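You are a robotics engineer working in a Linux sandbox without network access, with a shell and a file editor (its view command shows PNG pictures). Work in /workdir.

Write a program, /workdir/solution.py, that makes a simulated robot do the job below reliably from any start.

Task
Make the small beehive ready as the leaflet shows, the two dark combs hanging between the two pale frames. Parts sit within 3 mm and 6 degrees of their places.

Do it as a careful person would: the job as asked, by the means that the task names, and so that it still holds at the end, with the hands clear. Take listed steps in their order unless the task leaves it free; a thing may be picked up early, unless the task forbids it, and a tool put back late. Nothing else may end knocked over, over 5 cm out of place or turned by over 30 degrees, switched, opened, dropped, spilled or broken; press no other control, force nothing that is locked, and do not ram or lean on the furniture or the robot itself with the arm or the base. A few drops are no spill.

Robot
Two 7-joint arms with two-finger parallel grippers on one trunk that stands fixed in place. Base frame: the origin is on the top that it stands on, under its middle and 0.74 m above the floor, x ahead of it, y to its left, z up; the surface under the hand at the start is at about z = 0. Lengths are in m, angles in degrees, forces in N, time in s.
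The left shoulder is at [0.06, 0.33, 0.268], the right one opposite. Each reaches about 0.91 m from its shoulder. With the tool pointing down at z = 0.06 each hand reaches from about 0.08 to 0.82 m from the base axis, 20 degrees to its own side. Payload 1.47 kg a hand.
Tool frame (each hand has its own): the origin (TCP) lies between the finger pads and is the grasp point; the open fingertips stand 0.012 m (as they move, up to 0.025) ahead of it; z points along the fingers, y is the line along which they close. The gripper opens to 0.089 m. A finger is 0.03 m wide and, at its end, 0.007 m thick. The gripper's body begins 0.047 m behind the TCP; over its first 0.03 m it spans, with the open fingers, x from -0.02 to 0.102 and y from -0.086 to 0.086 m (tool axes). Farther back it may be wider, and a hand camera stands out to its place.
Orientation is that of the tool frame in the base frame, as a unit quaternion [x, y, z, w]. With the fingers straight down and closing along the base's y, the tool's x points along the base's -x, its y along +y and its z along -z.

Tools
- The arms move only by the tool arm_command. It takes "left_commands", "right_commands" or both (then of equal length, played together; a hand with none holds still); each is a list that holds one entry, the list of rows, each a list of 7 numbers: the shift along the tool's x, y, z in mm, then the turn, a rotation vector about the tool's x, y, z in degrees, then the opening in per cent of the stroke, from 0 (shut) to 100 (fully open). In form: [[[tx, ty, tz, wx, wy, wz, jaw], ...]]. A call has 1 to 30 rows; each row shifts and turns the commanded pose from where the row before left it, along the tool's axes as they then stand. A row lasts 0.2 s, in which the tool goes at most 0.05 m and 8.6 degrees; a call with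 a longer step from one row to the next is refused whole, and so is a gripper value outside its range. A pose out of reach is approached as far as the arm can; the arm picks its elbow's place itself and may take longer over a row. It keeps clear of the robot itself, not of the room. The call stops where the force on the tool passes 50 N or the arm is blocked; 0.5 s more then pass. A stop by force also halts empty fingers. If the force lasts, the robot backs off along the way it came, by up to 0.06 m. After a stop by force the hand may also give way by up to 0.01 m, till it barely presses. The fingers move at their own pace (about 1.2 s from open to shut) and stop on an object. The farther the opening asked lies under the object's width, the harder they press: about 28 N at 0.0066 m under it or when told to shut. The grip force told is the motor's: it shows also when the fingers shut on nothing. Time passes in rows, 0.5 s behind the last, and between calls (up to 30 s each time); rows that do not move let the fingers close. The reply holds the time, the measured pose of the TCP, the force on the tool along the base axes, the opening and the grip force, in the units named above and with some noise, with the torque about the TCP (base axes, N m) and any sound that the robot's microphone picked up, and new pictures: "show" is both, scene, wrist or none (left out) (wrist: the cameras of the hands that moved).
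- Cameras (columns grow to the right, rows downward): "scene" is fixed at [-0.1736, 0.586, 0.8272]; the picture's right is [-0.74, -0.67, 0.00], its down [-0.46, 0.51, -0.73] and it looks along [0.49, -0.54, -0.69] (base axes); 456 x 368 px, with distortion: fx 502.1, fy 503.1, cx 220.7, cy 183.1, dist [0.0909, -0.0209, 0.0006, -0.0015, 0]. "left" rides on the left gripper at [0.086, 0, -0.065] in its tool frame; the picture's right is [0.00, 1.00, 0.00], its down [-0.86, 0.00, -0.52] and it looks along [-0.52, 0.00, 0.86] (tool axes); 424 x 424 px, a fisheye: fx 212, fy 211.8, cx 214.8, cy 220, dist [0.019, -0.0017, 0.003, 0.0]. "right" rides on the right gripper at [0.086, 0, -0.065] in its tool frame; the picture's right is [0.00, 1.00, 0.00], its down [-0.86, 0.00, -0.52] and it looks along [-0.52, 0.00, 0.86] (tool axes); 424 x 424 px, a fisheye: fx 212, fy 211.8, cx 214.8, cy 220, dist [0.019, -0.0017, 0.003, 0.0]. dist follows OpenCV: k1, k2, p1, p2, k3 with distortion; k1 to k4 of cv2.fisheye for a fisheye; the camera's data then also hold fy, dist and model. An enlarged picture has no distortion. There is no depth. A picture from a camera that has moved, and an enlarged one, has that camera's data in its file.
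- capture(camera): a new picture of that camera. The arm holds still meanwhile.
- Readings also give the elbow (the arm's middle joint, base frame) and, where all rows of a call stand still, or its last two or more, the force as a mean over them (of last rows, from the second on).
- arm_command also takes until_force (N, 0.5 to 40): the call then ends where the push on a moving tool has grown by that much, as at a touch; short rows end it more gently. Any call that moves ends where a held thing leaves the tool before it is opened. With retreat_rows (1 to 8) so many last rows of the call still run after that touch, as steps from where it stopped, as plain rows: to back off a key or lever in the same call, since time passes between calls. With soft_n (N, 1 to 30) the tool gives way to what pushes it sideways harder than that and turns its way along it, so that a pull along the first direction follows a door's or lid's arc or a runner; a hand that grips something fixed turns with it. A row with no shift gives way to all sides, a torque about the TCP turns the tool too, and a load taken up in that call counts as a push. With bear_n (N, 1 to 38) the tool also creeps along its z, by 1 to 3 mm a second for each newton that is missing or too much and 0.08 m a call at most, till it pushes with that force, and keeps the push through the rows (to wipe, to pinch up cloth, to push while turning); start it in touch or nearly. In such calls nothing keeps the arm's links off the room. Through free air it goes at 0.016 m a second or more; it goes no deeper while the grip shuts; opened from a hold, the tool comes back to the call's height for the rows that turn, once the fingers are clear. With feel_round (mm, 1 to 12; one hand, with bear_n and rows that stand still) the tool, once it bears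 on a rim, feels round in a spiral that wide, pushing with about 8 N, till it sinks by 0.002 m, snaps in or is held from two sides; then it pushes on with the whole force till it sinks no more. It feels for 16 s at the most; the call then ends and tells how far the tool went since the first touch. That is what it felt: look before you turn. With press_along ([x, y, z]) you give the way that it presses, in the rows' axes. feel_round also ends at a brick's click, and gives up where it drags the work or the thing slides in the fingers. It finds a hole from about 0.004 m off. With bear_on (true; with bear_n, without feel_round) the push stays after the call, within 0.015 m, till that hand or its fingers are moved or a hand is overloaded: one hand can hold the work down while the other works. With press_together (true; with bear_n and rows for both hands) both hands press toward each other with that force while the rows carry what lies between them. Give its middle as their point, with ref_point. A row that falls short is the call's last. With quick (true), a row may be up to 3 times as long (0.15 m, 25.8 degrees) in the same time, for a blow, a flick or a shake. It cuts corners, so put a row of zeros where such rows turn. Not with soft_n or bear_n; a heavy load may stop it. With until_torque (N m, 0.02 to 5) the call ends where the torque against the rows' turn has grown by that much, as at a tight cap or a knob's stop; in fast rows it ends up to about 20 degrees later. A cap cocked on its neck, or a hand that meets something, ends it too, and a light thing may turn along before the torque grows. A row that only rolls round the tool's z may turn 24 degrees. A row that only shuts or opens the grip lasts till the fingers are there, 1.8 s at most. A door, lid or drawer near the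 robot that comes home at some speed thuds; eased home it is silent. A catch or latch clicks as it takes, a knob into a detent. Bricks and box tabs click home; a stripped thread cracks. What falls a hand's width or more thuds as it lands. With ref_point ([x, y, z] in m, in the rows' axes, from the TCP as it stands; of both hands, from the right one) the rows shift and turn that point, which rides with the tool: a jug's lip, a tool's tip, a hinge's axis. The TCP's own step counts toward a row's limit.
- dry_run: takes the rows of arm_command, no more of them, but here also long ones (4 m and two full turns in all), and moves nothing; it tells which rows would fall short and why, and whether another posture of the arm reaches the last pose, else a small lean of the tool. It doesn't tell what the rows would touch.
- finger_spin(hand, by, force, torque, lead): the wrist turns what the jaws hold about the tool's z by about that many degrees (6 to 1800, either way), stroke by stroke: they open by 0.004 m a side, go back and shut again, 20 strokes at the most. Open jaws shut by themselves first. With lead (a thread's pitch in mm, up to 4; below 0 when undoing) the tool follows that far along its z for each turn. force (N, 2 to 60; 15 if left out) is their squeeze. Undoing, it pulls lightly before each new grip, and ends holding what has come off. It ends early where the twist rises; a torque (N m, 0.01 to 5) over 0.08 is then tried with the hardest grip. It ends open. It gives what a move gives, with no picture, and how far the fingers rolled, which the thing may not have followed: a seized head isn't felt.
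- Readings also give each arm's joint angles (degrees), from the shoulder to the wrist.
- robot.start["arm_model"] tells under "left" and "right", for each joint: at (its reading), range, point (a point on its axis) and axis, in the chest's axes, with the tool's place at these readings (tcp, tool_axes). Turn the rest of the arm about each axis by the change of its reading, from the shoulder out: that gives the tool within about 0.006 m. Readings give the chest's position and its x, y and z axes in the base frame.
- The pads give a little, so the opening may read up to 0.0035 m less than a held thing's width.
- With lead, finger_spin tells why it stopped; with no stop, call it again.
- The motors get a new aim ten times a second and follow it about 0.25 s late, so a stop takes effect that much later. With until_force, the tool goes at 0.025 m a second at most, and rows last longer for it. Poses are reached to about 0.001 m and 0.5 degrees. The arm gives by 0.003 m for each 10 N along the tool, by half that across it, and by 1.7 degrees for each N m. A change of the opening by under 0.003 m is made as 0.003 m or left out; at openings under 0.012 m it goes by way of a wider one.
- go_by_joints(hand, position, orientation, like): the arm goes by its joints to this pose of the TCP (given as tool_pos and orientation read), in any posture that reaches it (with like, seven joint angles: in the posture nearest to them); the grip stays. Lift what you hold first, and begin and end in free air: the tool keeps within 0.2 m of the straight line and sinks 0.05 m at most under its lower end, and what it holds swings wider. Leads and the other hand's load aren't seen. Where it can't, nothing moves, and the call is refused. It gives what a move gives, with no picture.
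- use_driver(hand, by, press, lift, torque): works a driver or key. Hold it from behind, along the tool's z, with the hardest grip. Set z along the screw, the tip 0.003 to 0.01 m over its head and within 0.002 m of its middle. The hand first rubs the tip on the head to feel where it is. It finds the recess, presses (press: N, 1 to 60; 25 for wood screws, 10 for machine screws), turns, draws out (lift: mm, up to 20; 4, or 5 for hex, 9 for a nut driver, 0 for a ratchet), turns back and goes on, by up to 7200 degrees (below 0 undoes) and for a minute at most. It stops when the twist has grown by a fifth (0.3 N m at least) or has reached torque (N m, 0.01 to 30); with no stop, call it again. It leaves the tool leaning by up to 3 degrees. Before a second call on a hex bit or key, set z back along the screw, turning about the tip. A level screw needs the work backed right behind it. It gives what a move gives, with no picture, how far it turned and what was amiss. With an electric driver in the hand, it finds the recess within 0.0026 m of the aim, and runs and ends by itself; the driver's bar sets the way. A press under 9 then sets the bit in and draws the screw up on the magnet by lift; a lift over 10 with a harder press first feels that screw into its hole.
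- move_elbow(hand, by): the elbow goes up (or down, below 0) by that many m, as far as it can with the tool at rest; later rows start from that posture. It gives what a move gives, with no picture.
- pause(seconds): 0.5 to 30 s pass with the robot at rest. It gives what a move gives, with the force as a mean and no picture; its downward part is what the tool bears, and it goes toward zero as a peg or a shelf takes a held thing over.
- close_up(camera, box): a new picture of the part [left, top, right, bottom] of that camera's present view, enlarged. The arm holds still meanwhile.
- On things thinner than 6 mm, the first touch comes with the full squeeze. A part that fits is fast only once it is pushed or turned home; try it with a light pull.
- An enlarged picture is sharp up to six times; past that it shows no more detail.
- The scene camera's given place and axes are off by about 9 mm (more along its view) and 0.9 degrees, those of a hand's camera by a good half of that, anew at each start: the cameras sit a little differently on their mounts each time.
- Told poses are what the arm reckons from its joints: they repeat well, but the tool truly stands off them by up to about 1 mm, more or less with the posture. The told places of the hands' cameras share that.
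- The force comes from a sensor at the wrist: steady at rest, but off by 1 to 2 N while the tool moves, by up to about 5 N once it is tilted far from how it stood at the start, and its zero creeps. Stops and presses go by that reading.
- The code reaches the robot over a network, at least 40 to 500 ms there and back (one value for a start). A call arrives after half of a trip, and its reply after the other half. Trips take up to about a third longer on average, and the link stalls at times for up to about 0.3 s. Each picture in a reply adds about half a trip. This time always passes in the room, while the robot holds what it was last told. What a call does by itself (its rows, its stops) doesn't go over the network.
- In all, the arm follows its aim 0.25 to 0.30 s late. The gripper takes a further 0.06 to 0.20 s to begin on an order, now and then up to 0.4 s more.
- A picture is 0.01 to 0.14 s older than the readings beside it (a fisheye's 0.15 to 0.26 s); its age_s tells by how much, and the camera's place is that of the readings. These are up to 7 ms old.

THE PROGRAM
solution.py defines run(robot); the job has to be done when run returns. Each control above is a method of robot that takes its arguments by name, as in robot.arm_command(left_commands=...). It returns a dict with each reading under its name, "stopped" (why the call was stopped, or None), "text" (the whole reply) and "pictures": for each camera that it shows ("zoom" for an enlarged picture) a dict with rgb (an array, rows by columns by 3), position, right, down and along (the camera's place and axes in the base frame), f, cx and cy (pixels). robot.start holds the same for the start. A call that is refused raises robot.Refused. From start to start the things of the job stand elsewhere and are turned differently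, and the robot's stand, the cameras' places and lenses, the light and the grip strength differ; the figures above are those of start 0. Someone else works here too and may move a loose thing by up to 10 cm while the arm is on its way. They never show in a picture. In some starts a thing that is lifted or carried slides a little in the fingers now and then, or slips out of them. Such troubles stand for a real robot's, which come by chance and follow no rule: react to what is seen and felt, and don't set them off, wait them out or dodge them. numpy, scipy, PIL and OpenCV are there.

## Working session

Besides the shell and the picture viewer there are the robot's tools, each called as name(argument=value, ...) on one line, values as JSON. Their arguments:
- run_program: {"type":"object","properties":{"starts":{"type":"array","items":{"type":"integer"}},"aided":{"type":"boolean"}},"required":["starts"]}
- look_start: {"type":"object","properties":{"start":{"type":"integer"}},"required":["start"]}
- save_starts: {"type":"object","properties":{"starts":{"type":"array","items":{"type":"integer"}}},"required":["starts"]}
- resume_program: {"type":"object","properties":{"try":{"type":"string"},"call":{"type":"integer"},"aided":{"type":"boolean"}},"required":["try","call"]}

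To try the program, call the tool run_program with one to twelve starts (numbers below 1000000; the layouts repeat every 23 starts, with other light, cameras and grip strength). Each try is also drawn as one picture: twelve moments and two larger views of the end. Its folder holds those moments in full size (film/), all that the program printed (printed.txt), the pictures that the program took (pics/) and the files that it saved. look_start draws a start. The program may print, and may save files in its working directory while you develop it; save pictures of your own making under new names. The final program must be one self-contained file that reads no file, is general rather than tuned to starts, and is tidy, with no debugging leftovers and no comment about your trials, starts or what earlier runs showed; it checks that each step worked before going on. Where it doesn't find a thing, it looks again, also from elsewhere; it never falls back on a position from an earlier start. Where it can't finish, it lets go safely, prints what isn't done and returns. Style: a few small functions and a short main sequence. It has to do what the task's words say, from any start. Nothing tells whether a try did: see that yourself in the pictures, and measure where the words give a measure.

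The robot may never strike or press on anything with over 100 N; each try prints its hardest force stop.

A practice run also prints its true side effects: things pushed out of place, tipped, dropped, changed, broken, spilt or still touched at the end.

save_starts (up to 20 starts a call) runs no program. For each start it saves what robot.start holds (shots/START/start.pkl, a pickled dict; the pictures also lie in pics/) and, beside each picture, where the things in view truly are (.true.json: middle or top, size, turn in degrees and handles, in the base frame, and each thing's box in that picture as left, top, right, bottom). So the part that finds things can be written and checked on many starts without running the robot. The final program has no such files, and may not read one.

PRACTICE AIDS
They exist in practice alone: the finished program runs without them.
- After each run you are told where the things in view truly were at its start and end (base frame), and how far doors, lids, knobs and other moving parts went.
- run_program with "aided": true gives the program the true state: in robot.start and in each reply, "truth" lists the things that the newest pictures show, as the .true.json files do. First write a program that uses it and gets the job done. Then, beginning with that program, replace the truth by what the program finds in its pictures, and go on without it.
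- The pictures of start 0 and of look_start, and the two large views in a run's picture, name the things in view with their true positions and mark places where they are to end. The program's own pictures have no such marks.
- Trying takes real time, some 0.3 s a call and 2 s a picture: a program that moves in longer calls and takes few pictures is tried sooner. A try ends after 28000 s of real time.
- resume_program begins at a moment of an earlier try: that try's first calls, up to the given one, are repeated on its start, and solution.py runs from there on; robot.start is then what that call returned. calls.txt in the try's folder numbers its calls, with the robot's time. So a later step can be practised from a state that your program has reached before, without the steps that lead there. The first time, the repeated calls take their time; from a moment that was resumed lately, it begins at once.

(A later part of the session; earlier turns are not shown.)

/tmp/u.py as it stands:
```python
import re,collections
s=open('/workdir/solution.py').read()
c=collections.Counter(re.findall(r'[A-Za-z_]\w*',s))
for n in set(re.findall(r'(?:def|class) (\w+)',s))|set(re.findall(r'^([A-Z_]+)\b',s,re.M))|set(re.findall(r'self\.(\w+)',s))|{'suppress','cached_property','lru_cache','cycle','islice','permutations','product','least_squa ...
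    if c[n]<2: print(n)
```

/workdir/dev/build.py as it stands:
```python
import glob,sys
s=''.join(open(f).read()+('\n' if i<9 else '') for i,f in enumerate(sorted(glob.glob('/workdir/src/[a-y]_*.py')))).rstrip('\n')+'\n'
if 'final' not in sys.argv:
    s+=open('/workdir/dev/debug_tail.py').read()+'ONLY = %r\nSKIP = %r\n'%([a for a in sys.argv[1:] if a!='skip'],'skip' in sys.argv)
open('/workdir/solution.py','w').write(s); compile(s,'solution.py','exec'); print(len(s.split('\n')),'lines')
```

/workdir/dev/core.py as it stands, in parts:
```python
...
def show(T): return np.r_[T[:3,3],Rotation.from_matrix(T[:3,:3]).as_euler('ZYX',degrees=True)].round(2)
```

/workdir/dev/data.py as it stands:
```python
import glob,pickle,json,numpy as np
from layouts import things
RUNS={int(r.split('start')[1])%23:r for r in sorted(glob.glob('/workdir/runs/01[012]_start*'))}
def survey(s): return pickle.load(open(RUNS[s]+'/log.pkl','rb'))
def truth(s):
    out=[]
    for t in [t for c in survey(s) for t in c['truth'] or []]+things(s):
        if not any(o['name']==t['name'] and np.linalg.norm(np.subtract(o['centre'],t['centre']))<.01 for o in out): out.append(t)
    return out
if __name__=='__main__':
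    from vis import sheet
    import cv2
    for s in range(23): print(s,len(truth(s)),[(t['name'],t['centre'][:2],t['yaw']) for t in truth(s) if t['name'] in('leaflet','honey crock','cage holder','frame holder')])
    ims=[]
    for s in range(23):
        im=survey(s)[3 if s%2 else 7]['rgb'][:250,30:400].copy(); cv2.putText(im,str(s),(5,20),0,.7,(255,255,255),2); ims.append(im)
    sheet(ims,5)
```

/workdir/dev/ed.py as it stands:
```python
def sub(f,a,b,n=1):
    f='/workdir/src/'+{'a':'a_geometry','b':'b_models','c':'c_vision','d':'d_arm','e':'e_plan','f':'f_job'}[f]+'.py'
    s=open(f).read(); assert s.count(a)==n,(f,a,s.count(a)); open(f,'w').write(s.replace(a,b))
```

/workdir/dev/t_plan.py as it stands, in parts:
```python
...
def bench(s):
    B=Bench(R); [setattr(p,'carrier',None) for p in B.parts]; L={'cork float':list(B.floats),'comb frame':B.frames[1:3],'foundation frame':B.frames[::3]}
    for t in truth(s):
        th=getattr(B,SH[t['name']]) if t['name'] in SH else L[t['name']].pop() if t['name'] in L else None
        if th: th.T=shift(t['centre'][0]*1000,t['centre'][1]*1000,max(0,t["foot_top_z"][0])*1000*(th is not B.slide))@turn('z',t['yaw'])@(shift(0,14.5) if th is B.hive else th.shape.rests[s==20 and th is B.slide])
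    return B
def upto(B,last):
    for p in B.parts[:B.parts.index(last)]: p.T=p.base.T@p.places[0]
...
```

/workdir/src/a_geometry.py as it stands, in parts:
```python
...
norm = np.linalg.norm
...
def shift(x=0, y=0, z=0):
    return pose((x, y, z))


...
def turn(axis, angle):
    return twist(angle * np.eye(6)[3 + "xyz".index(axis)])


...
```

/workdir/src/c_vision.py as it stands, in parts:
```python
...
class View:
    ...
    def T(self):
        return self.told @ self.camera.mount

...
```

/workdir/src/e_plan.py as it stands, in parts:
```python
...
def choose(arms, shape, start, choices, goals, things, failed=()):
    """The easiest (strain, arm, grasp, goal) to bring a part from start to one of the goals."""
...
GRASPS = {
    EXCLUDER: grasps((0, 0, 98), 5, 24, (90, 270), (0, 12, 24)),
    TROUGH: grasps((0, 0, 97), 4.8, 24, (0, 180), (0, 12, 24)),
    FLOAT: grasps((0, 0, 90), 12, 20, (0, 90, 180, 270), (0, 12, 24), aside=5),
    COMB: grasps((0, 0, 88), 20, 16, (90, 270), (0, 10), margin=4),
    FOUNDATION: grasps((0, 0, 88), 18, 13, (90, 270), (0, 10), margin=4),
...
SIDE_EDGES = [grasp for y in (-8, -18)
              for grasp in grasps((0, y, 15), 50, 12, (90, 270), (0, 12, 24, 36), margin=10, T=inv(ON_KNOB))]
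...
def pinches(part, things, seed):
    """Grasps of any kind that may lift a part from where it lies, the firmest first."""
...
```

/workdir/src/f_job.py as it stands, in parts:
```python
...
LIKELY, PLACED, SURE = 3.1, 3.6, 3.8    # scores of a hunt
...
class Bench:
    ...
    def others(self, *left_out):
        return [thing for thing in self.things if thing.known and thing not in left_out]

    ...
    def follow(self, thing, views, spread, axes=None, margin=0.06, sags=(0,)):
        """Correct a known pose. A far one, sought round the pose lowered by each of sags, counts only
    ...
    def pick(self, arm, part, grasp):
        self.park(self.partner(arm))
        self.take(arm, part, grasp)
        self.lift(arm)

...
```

```bash
cd /workdir/dev; W=150 ./lg 36 143 1264 1298 ' go | ar ' | grep -v '\* '; W=150 ./lg 36 143 1170 1240 ' go | ar ' | grep -v '\* '| grep -v "bung \[" | tail -22
```

```text
1266.2 fit#741 hive [157] share 0.69 d [-0. -0. -0. 0. 0. -0.] at [334.5 -192. -0.2 90.4 0. 0.] 
1266.2 fit#743 hive [157] share 0.69 d [-0. 0. 0. 0. 0. 0.] at [334.5 -192. -0.2 90.4 0. 0.] 
1268.5 fit#745 crown board [158] share 0.74 d [-0. -0. -0. 0. -0. 0.] at [335. -192.5 112.4 90.4 0.2 0.] 
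1268.5 fit#747 crown board [158] share 0.74 d [0. 0. -0. 0. 0. -0.] at [335. -192.5 112.5 90.4 0.2 0.] 
1268.5 fit#749 queen cage [157, 158] share 0.71 d [0. 0. -0. 0. -0.1 -0.] at [337. -223.9 154.4 -59.6 -0.8 0.4] 
1268.5 fit#751 queen cage [157, 158] share 0.71 d [-0. 0. 0. 0. 0. -0.] at [337. -223.9 154.5 -59.6 -0.8 0.4] 
1268.5 fit#753 queen cage [157, 158] share 0.54 d [-0.2 -0. 0.2 0. 0.6 0.] at [339.1 -228.9 151.7 -59.6 -3.2 -0.2] 
1272.9 fit#755 crown board [159] share 0.75 d [-0. 0. 0. -0. -0. -0.] at [334.7 -192.3 112.6 90.4 0.2 0.] 
1272.9 fit#757 crown board [159] share 0.74 d [-0. -0. 0. -0. 0. 0.] at [334.7 -192.3 112.6 90.4 0.2 0.] 
1272.9 fit#759 queen cage [159] share 0.72 d [0. -0. -0. 0. -0. -0.] at [335.3 -222.8 127.6 -59.6 0.4 -0.1] 
1272.9 fit#761 queen cage [159] share 0.72 d [-0. -0. -0. 0. 0. -0.] at [335.2 -222.7 127.7 -59.6 0.4 -0.] 
1272.9 fit#763 queen cage [159] share 0.71 d [-0. -0. 0. -0. -0.1 -0.] at [335.3 -222.8 127.6 -59.6 0.4 -0.1] 
1295.5 fit#765 hive [160] share 0.74 d [-0.3 -0.2 0. 0. 0. -0.1] at [331.3 -193.6 -0.5 89.6 0. 0.] 
1295.5 fit#767 hive [160] share 0.75 d [0. -0. -0. 0. 0. -0.] at [331.2 -193.6 -0.3 89.7 0. 0.] 
1297.0 fit#769 queen cage [161] share 0.14 d [-0.1 -0.1 0. 0. 0. -0.] at [330.3 -225.8 79.4 -60.3 -0.2 0.5] 
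1297.0 fit#771 queen cage [161] share 0.70 d [0. -0. -0. -0. 0. 0.] at [328.9 -226.9 78.3 -59.6 0.2 0.2] 
1297.0 done queen cage [0.3 -2.9 -1.1 0.3 0.3 0.7]
1297.0 ===== roof [447.9 -580.6 -0.9 92. 0. 0.]
1297.0 -- pick right roof grasp(w19 c0)
1170.3 fit#673 hive [145] share 0.61 d [0. -0.1 0. 0. 0. -0.] at [335.2 -192.2 0.2 90.5 0. 0.] 
1170.3 fit#675 hive [145] share 0.62 d [-0. -0. 0. 0. 0. 0.] at [335.2 -192.1 0.1 90.5 0. 0.] 
1170.3 fit#677 crown board [145] share 0.81 d [-0. 0. 0. -0. -0. 0.] at [335.2 -191.6 128.6 90.5 -0.2 -0.4] 
1170.3 fit#679 crown board [145] share 0.81 d [0. 0. 0. 0. 0. -0.] at [335.2 -191.6 128.6 90.5 -0.2 -0.4] 
1170.3 fit#681 crown board [145] share 0.81 d [0. 0. 0. -0. -0. -0.] at [335.2 -191.6 128.6 90.5 -0.2 -0.4] 
1183.2 fit#683 hive [146] share 0.68 d [-0.1 0. -0. 0. 0. 0.] at [334.7 -192.2 -0.1 90.6 0. 0.] 
1183.2 fit#685 hive [146] share 0.69 d [0. -0. -0. 0. 0. 0.] at [334.8 -192.2 -0.1 90.5 0. 0.] 
1184.7 fit#687 crown board [147] share 0.86 d [0.1 0. 0.1 -0. -0. -0.] at [335.4 -192.3 112.6 90.5 0.2 0.] 
1184.7 fit#689 crown board [147] share 0.87 d [0. -0. -0. 0. 0. -0.] at [335.5 -192.4 112.8 90.6 0.2 -0.1] 
1184.7 done crown board [-0.2 -0.6 0.4 0. 0.2 -0.]
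1184.7 -- pick right feed bung grasp(w36 c24)
1213.1 fit#700 hive [150] share 0.63 d [-0. 0.1 0. 0. 0. 0.] at [334.9 -191.7 -0. 90.4 0. 0.] 
1213.1 fit#702 hive [150] share 0.62 d [-0. -0. 0. 0. 0. -0.] at [334.9 -191.7 0. 90.4 0. 0.] 
1215.5 fit#704 crown board [151] share 0.84 d [0. -0. 0. -0. 0. 0.] at [335.8 -192.3 113.2 90.4 0.2 0.] 
1215.5 fit#706 crown board [151] share 0.83 d [0. -0. 0. 0. -0. 0.] at [335.8 -192.3 113.2 90.4 0.2 0.] 
1220.7 fit#714 crown board [152] share nan d [-0. 0. 0. 0. -0. 0.] at [335.8 -192.3 113.2 90.4 0.2 0.] 
1220.7 fit#716 crown board [152] share nan d [-0. 0. 0. 0. -0. 0.] at [335.8 -192.3 113.2 90.4 0.2 0.] 
1231.9 fit#724 hive [153] share 0.66 d [0. -0.1 -0. 0. 0. 0.] at [334.9 -192.1 -0.2 90.4 0. 0.] 
1231.9 fit#726 hive [153] share 0.66 d [-0. -0. -0. 0. 0. -0.] at [334.8 -192.2 -0.2 90.4 0. 0.] 
1233.5 ===== queen cage [319.9 -682.3 6.7 2.4 0. 0.]
1233.5 -- pick right queen cage grasp(w24 c0)
```

```bash
cd /workdir/dev; cat > /tmp/e.py <<'E'
from ed import sub
sub('f', "LIKELY, PLACED, SURE = 3.1, 3.6, 3.8    # scores of a hunt", "LIKELY, SURE = 3.1, 3.8     # scores of a hunt")
sub('f', '''        near = norm((ghost.middle - centre)[:2]) < 40
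        return [(PLACED, ghost.T)] if near and self.follow(ghost, views, (1, 1, 1, 0.3, 0.3, 1))[0] > 0.58 else []
''', '''        near = norm((ghost.middle - centre)[:2]) < 40
        share = self.follow(ghost, views, (1, 1, 1, 0.3, 0.3, 1))[0] if near else 0
        return [(6.2 * share, ghost.T)] if share > 0.58 else []
''')
sub('f', '''            if plans:
                return
            if not (givers''', '''            if plans:
                return
            _, arm, hold, _ = choose(self.arms, shape, part.T, holds, part.goals, things, part.tried)
            if arm:
                return self.pick(arm, part, hold)
            if not (givers''')
E
./py /tmp/e.py; python3 build.py; cat > t_all3.py <<'E'
from t_plan import *
half=int(sys.argv[1])
for s in ([6,21],[7,22])[half]:
    B=bench(s); upto(B,B.slide); p=B.slide
    things=B.others(p); t0=time.time()
    holds=SIDE_EDGES+pinches(p,things,0)
    c,arm,g,_=choose(B.arms,p.shape,p.T,holds,p.goals,things)
    print(s,c,g and (g.width,g.cost,show(g.T)),round(time.time()-t0),flush=True)
B=bench(1); p=B.excluder
for dx,tilt in ([(20,4),(14,-8)],[(-18,5),(20,0)])[half]:
    p.T=B.holder.T@shift(-67.5+dx,0,12)@turn('y',tilt)
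    things=B.others(p)
    c0=choose(B.arms,p.shape,p.T,GRASPS[p.shape],p.goals,things)[0]
    c,arm,g,_=choose(B.arms,p.shape,p.T,pinches(p,things,0),p.goals,things)
    print('excl',dx,tilt,c0,c,g and (g.width,g.cost,show(g.T)),flush=True)
E
./two t_all3.py; cat core.py | head -20
```

```text
1853 lines
21 inf None 11
22 inf None 17
6 inf None 13
7 inf None 14
excl -18 5 25.631425217030653 36.52115295658594 (np.float64(4.8), np.float64(24.201389825432486), array([  0.  ,  21.36,  78.41,  90.  ,   8.  , 180.  ]))
excl 14 -8 24.206878597305405 41.59620844712608 (np.float64(4.8), np.float64(41.59620844712608), array([  0.  ,  17.6 ,  99.61,  90.  ,  30.  , 180.  ]))
excl 20 0 inf 67.28848347846744 (np.float64(4.8), np.float64(36.0696009372953), array([  0.  ,  15.84, 114.35,  90.  ,   0.  , 180.  ]))
excl 20 4 inf inf None
import glob,sys
for f in sorted(glob.glob('/workdir/src/[a-y]_*.py')): exec(compile(open(f).read(),f,'exec'))
np.set_printoptions(linewidth=200,suppress=True,precision=2)
from PIL import Image
def sheet(ims,cols,out='/workdir/pics/a.png'):
    ims=list(ims); h=max(i.shape[0] for i in ims); w=max(i.shape[1] for i in ims)
    W=np.zeros((h*((len(ims)+cols-1)//cols),w*min(cols,len(ims)),3),np.uint8)
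    for n,i in enumerate(ims): W[n//cols*h:n//cols*h+i.shape[0],n%cols*w:n%cols*w+i.shape[1]]=i
    Image.fromarray(W).save(out)
def overlay(v,things,k=1.5,others=()):
    im=cv2.resize(v.rgb,None,fx=k,fy=k,interpolation=cv2.INTER_CUBIC)
    for t,c in zip(things,[(255,0,255),(0,255,255),(0,0,255)]*9):
        for p in (Trace(t,v,[o for o in (*things,*others) if o is not t]).pixels+.5)*k-.5: cv2.circle(im,tuple((p*16).astype(int)),10,c,-1,cv2.LINE_AA,4)
    return im
def show(T): return np.r_[T[:3,3],Rotation.from_matrix(T[:3,:3]).as_euler('ZYX',degrees=True)].round(2)
```

```bash
cd /workdir/dev; python3 build.py final; awk 'length>120' ../solution.py; python3 /tmp/u.py; wc ../solution.py; cat ../src/a_geometry* ../src/d_arm*
```

```text
1743 lines
run
 1742 10518 85781 ../solution.py
"""Assemble the small beehive in the order of its leaflet.

Every thing is a small solid model. It is found by its colours in the hand cameras' pictures
and then fitted to their edges. Lengths are in mm, angles in degrees, poses are 4 x 4 matrices.
"""
from contextlib import suppress
from functools import cached_property, lru_cache
from itertools import cycle, islice, permutations, product

import cv2
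import numpy as np
from scipy.optimize import least_squares
from scipy.spatial import ConvexHull
from scipy.spatial.transform import Rotation

inv = np.linalg.inv
norm = np.linalg.norm


# ---------------------------------------------------------------- geometry

def pose(position=(0, 0, 0), axes=np.eye(3)):
    T = np.tile(np.eye(4), (*np.shape(position)[:-1], 1, 1))
    T[..., :3, :3], T[..., :3, 3] = axes, position
    return T


def shift(x=0, y=0, z=0):
    return pose((x, y, z))


def twist(step):
    """The pose of a shift and a rotation vector."""
    return pose(step[..., :3], Rotation.from_rotvec(step[..., 3:], degrees=True).as_matrix())


def turn(axis, angle):
    return twist(angle * np.eye(6)[3 + "xyz".index(axis)])


def between(A, B):
    """The shift and the rotation vector that lead from A to B, in A's axes."""
    T = inv(A) @ B
    return np.r_[T[:3, 3], Rotation.from_matrix(T[:3, :3]).as_rotvec(degrees=True)]


def wrap(angle, period):
    return (angle + period / 2) % period - period / 2


def apply(T, points):
    """Points moved by a pose, or by each of several."""
    return np.asarray(points) @ T[..., :3, :3].swapaxes(-1, -2) + (T[:3, 3] if T.ndim == 2 else T[:, None, :3, 3])


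def box(x, y, z, colour=None, edges="tbs", T=np.eye(4)):
    """A block between limits (one number means plus and minus). Of its top, bottom and side
    edges those named show in pictures; colour is that of its top."""
    (x0, x1), (y0, y1) = (sorted(v) if np.ndim(v) else (-v, v) for v in (x, y))
    return np.array([[x0, y0], [x1, y0], [x1, y1], [x0, y1]], float), z, colour, edges, T


def disc(radius, z, colour=None, edges="tbs", x=0, y=0):
    angles = np.linspace(0, 2 * np.pi, 20, endpoint=False)
    return np.c_[np.cos(angles), np.sin(angles)] * radius + (x, y), z, colour, edges, np.eye(4)


class Shape:
    """A set of upright prisms: their planes, and points along their edges. It looks the same
    when turned by period, lies in one of the poses rests, and shows patches from above."""

    def __init__(self, *solids, density=2, period=360, rests=(np.eye(4),), patches=None):
        self.solids, self.period, self.rests, self.patches = solids, period, rests, {}
        for outline, (_, top), colour, _, _ in patches or solids:
            if colour:
                self.patches.setdefault((colour, top), []).append(outline)
        planes, samples = [], []
        up = np.array([0, 0, 1.0])
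        for outline, (z0, z1), _, edges, T in solids:
            R = T[:3, :3]
            low, high = (np.c_[outline, np.full(len(outline), z)] for z in (z0, z1))
            sides = np.roll(low, -1, 0) - low
            normals = np.cross(sides, up) / norm(sides, axis=1)[:, None]
            planes.append(np.r_[np.c_[normals, -(normals * low).sum(1)],
                                [[*up, -z1], [*-up, z0]]] @ inv(T))
            for i, normal in enumerate(normals):
                for kind, first, way, other in (("t", high[i], sides[i], up),
                                                ("b", low[i], sides[i], -up),
                                                ("s", low[i], high[i] - low[i], normals[i - 1])):
                    count = max(1, round(density * np.sqrt(norm(way))))
                    samples += [[*apply(T, first + way * (k + 0.5) / count), *R @ way / norm(way),
                                 *R @ normal, *R @ other, (kind in edges) * norm(way) / count] for k in range(count)]
        self.first = np.cumsum([0] + [len(p) for p in planes[:-1]])
        self.planes = np.concatenate(planes)
        self.points, self.ways, self.left, self.right, shown = np.hsplit(np.array(samples), [3, 6, 9, 12])
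        self.shown = shown[:, 0]    # the length of visible edge that each point stands for
        self.low, self.high = self.points.min(0), self.points.max(0)
        self.middle = (self.low + self.high) / 2
        self.radius = norm(self.high - self.middle)

    @cached_property
    def skin(self):
        """Some points just under the surface."""
        points = np.random.default_rng(0).uniform(self.low, self.high, (20000, 3))
        return points[abs(self.distance(points) + 1.5) < 1][:80]

    def heights(self, points):
        return points @ self.planes[:, :3].T + self.planes[:, 3]

    def distance(self, points):
        """About how far each point lies outside."""
        return np.maximum.reduceat(self.heights(points), self.first, axis=1).min(1)

    def hides(self, eye, points):
        """How much of the way from each point to the eye lies behind the shape's front."""
        here, there = self.heights(points) + 0.2, self.heights(eye) + 0.2
        part = here / (here - there + 1e-9)
        enter = np.maximum.reduceat(np.where(here > there, part, 0), self.first, axis=1)
        leave = np.minimum.reduceat(np.where(here <= there, part, 1), self.first, axis=1)
        return (leave * (np.maximum(enter, 0) < leave)).max(1, initial=0)

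    def facing(self, eyes, which=slice(None)):
        """Whether edge points face each eye; of round sides only the outline does."""
        left, right = (eyes @ n[which].T > (self.points * n)[which].sum(1) for n in (self.left, self.right))
        sharp = (self.left * self.right)[which].sum(1) < 0.5
        return (self.shown[which] > 0) & np.where(sharp, left | right, left != right)


class Thing:
    """A shape at a pose. It moves with its carrier, if it has one."""

    def __init__(self, name, shape, local=None, carrier=None):
        self.name, self.shape, self.local, self.carrier, self.last_seen = name, shape, local, carrier, None

    @property
    def T(self):
        return self.carrier.T @ self.local if self.carrier else self.local

    @T.setter
    def T(self, T):
        self.local = inv(self.carrier.T) @ T if self.carrier else T

    @property
    def known(self):
        return self.local is not None and getattr(self.carrier, "known", True)

    def lose(self):
        self.last_seen, self.local, self.carrier = self.middle, None, None

    def rest_on(self, carrier):
        T, self.carrier = self.T, carrier
        self.T = T

    @property
    def middle(self):
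        return apply(self.T, self.shape.middle)

    @property
    def points(self):
        return apply(self.T, self.shape.points)

    def hides(self, eye, points):
        back = inv(self.T)
        return self.shape.hides(apply(back, eye), apply(back, points))

    def distance(self, points):
        return self.shape.distance(apply(inv(self.T), points))

    def distance_to_box(self, points):
        local = apply(inv(self.T), points)
        return np.maximum(local - self.shape.high, self.shape.low - local).max(1)

# ---------------------------------------------------------------- moving

class Trouble(Exception):
    """A step did not work as planned."""


class Slid(Trouble):
    """The load seems to have moved in the fingers."""


class Refusal(Trouble):
    """There is no way for a move."""


class Chain:
    """An arm's joints: where they put the tool, and which angles reach a pose."""

    def __init__(self, model, chest, side):
        self.side, self.start, self.limits = side, np.radians(model["at"]), np.radians(model["range"])
        self.points = 1000 * np.add(model["point"], chest)
        self.axes = model["axis"] / norm(model["axis"], axis=1)[:, None]
        self.tool = pose(1000 * np.add(model["tcp"], chest),
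                         Rotation.from_matrix(np.transpose(model["tool_axes"])).as_matrix())
        self.shoulder = self.points[0]
        self.neighbour = Thing("other arm", RESTING_ARM, shift(*self.shoulder * (1, -1, 0)))

    def forward(self, angles):
        """The tool's pose, and a point on each joint's axis with its direction."""
        turns = Rotation.from_rotvec(self.axes * (angles - self.start)[:, None]).as_matrix()
        R, origin, points, axes = np.eye(3), np.zeros(3), [], []
        for part, point, axis in zip(turns, self.points, self.axes):
            points.append(R @ point + origin)
            axes.append(R @ axis)
            R = R @ part
            origin = points[-1] - R @ point
        return pose(origin, R) @ self.tool, np.array(points), np.array(axes)

    def straight(self, start, end):
        """Whether the tool goes nearly straight between these angles."""
        path = np.array([self.forward(angles)[0][:3, 3] for angles in np.linspace(start, end, 7)])
        return (norm(path - np.linspace(path[0], path[-1], 7), axis=1).max() < 120
                and path[:, 2].min() > path[[0, -1], 2].min() - 30)

    def camera_gap(self, angles):
        """How far the hand's camera is from the middle of the upper arm."""
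        T, points, _ = self.forward(angles)
        return norm(np.linspace(*points[1:3], 15) - apply(T, (100, 0, -90)), axis=1).min()

    def seeds(self, goal):
        """Rough postures for a pose: elbow up, and near the shoulder also with the wrist turned over."""
        wrist = apply(goal, (0, 0, -250)) - self.shoulder
        bearing, yaw = np.arctan2(wrist[1], wrist[0]), np.arctan2(-goal[0, 1], goal[1, 1])
        turned = self.side * np.array([bearing, 0, 0, 0, 0, 0, bearing - yaw + np.pi])
        over = [(s, -0.3, -s, 2.8, 2.5 * s, -0.5, -2.5 * s) for s in SIDES if norm(wrist[:2]) < 230]
        return wrap(turned + [(0, 0, 0, 2.1, 0, 1, 0), *over], 2 * np.pi)

    def solve(self, goal, angles):
        """Angles near these that reach the pose, well within the joints' ranges; else None."""
        weights = np.array([1, 1, 1, 1, 0.2, 1, 1] if abs(angles[4]) > 1.6 else [1, 1, 0.2, 1, 1, 1, 1])
        for _ in range(25):
            T, points, axes = self.forward(angles)
            miss = np.r_[(goal - T)[:3, 3] / 300,
                         Rotation.from_matrix(goal[:3, :3] @ T[:3, :3].T).as_rotvec()]
            if abs(miss).max() < 0.002:
                spare = np.minimum(angles - self.limits[:, 0], self.limits[:, 1] - angles)
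                return angles if spare.min() > 0.08 else None
            slopes = np.r_[np.cross(axes, T[:3, 3] - points).T / 300, axes.T] * weights
            step = weights * (slopes.T @ np.linalg.solve(slopes @ slopes.T + 1e-3 * np.eye(6), miss))
            angles = angles + step * min(1, 0.5 / abs(step).max())
        return None


class Arm:
    """One arm with its camera. Its pose is that of its tool."""

    def __init__(self, robot, name, side):
        self.robot, self.name, self.side = robot, name, side
        self.chain = Chain(robot.start["arm_model"][name], robot.start["chest position"], -side)
        self.camera, self.opening, self.load, self.grasp = Camera(), 89, None, None
        self.note(robot.start)
        self.first = View(robot.start["pictures"][name], self.camera, self.hand[0])

    def note(self, reply):
        position, orientation, gap, angles = (reply[f"{self.name}_{reading}"] for reading in (
            "tool_pos", "orientation", "finger_gap", "joint angles"))
        self.T = pose(np.multiply(position, 1000), Rotation.from_quat(orientation).as_matrix())
        self.gap, self.angles = 1000 * gap, np.radians(angles)
        self.hand = hand_at(self.T, self.gap)

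    def movers(self, T):
        """The fingers, the wrist and the load, with the tool at T."""
        return [*hand_at(T, self.gap), *([Thing("load", self.load.shape, T @ self.load.local)] if self.load else [])]

    def call(self, control, **arguments):
        try:
            reply = getattr(self.robot, control)(**arguments)
        except self.robot.Refused as refusal:
            raise Refusal(f"the {self.name} arm refused to move: {refusal}") from refusal
        self.note(reply)
        if self.load and self.gap < self.grasp.width / 2:
            raise Trouble("it slipped out of the fingers")
        return reply

    def play(self, rows, **options):
        """Play rows of shifts and turns. Tells whether nothing stopped them."""
        rows = [[*map(float, row), min(100, self.opening / 0.889)] for row in rows]
        return not any(self.call("arm_command", **{self.name + "_commands": [rows[i:i + 30]]}, **options)["stopped"]
                       for i in range(0, len(rows), 30))

    def move(self, goal, step=20, **options):
        """Go straight to a pose, so many mm a row. Tells whether nothing stopped the arm."""
        way = between(self.T, goal)
        count = 1 + int(max(norm(way[:3]) / step, norm(way[3:]) / 5))
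        way /= count
        return self.play([[*way[:3] @ twist(way * i)[:3, :3], *way[3:]] for i in range(count)], **options)

    def slide(self, way, step=20, **options):
        return self.move(shift(*way) @ self.T, step, **options)

    def align(self, goal, point=(0, 0, 20)):
        """Come to a pose in free air, and bring this point of the tool to its place exactly.
        The motors take whole millimetres and half degrees."""
        free = self.move(goal, until_force=5)
        for _ in range(3):
            miss = between(self.T, goal)
            if free and abs(miss[3:]).max() > 0.35:
                free = self.move(self.T @ twist(miss * (0, 0, 0, 0.6, 0.6, 0.6)))
        for _ in range(2):
            miss = apply(goal, point) - apply(self.T, point)
            if free and abs(miss[:2]).max() > 0.6:
                free = self.slide(miss.round())
        if not free:
            raise Trouble(f"the {self.name} arm met something")
        if norm(between(self.T, goal)) > 4:
            raise Refusal(f"the {self.name} arm did not reach its place")

    def swing(self, angles):
        T = self.chain.forward(angles)[0]
        if self.call("go_by_joints", hand=self.name, position=(T[:3, 3] / 1000).tolist(),
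                     orientation=Rotation.from_matrix(T[:3, :3]).as_quat().tolist(),
                     like=np.degrees(angles).tolist())["stopped"]:
            raise Trouble(f"the {self.name} arm met something")

    def jump(self, angles, splits=4):
        """Go to these joint angles; by halves where the way is bent or refused, at last by rows."""
        if not splits or self.chain.straight(self.angles, angles):
            with suppress(Refusal):
                return self.swing(angles)
        if splits:
            self.jump((self.angles + angles) / 2, splits - 1)
            self.jump(angles, splits - 1)
        elif not self.move(self.chain.forward(angles)[0]):
            raise Trouble(f"the {self.name} arm met something")

    def feel(self):
        """Press down lightly and feel round for a hole."""
        self.play(np.zeros((2, 6)), bear_n=6, feel_round=3, press_along=(-self.T[2, :3]).tolist())

    def grip(self, opening):
        self.opening = opening
        self.play([np.zeros(6)])

    def look(self, points=None):
        """A picture taken at rest; enlarged round the points, if they fill only a part of it."""
        self.call("pause", seconds=0.5)
        half = np.inf
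        if points is not None:
            pixels = self.first.project(apply(self.first.hand.T @ inv(self.T), points))
            low, high = pixels.min(0).clip(50, 374), pixels.max(0).clip(50, 374)
            half = max(35, (high - low).max() / 2 + 20)
        if half > 170:
            picture = self.robot.capture(camera=self.name)["pictures"][self.name]
        else:
            corners = np.r_[(low + high) / 2 - half, (low + high) / 2 + half].clip(0, 424)
            picture = self.robot.close_up(camera=self.name, box=corners.astype(int).tolist())["pictures"]["zoom"]
        return View(picture, self.camera, self.hand[0])
```

```bash
cd /workdir; mkdir -p old/src_037; cp src/*.py old/src_037/; cp solution.py old/solution_037.py; python3 -c "import ast;ast.parse(open('solution.py').read())"; grep -n "truth\|pickle\|open(" solution.py
```

```text
(no output)
```

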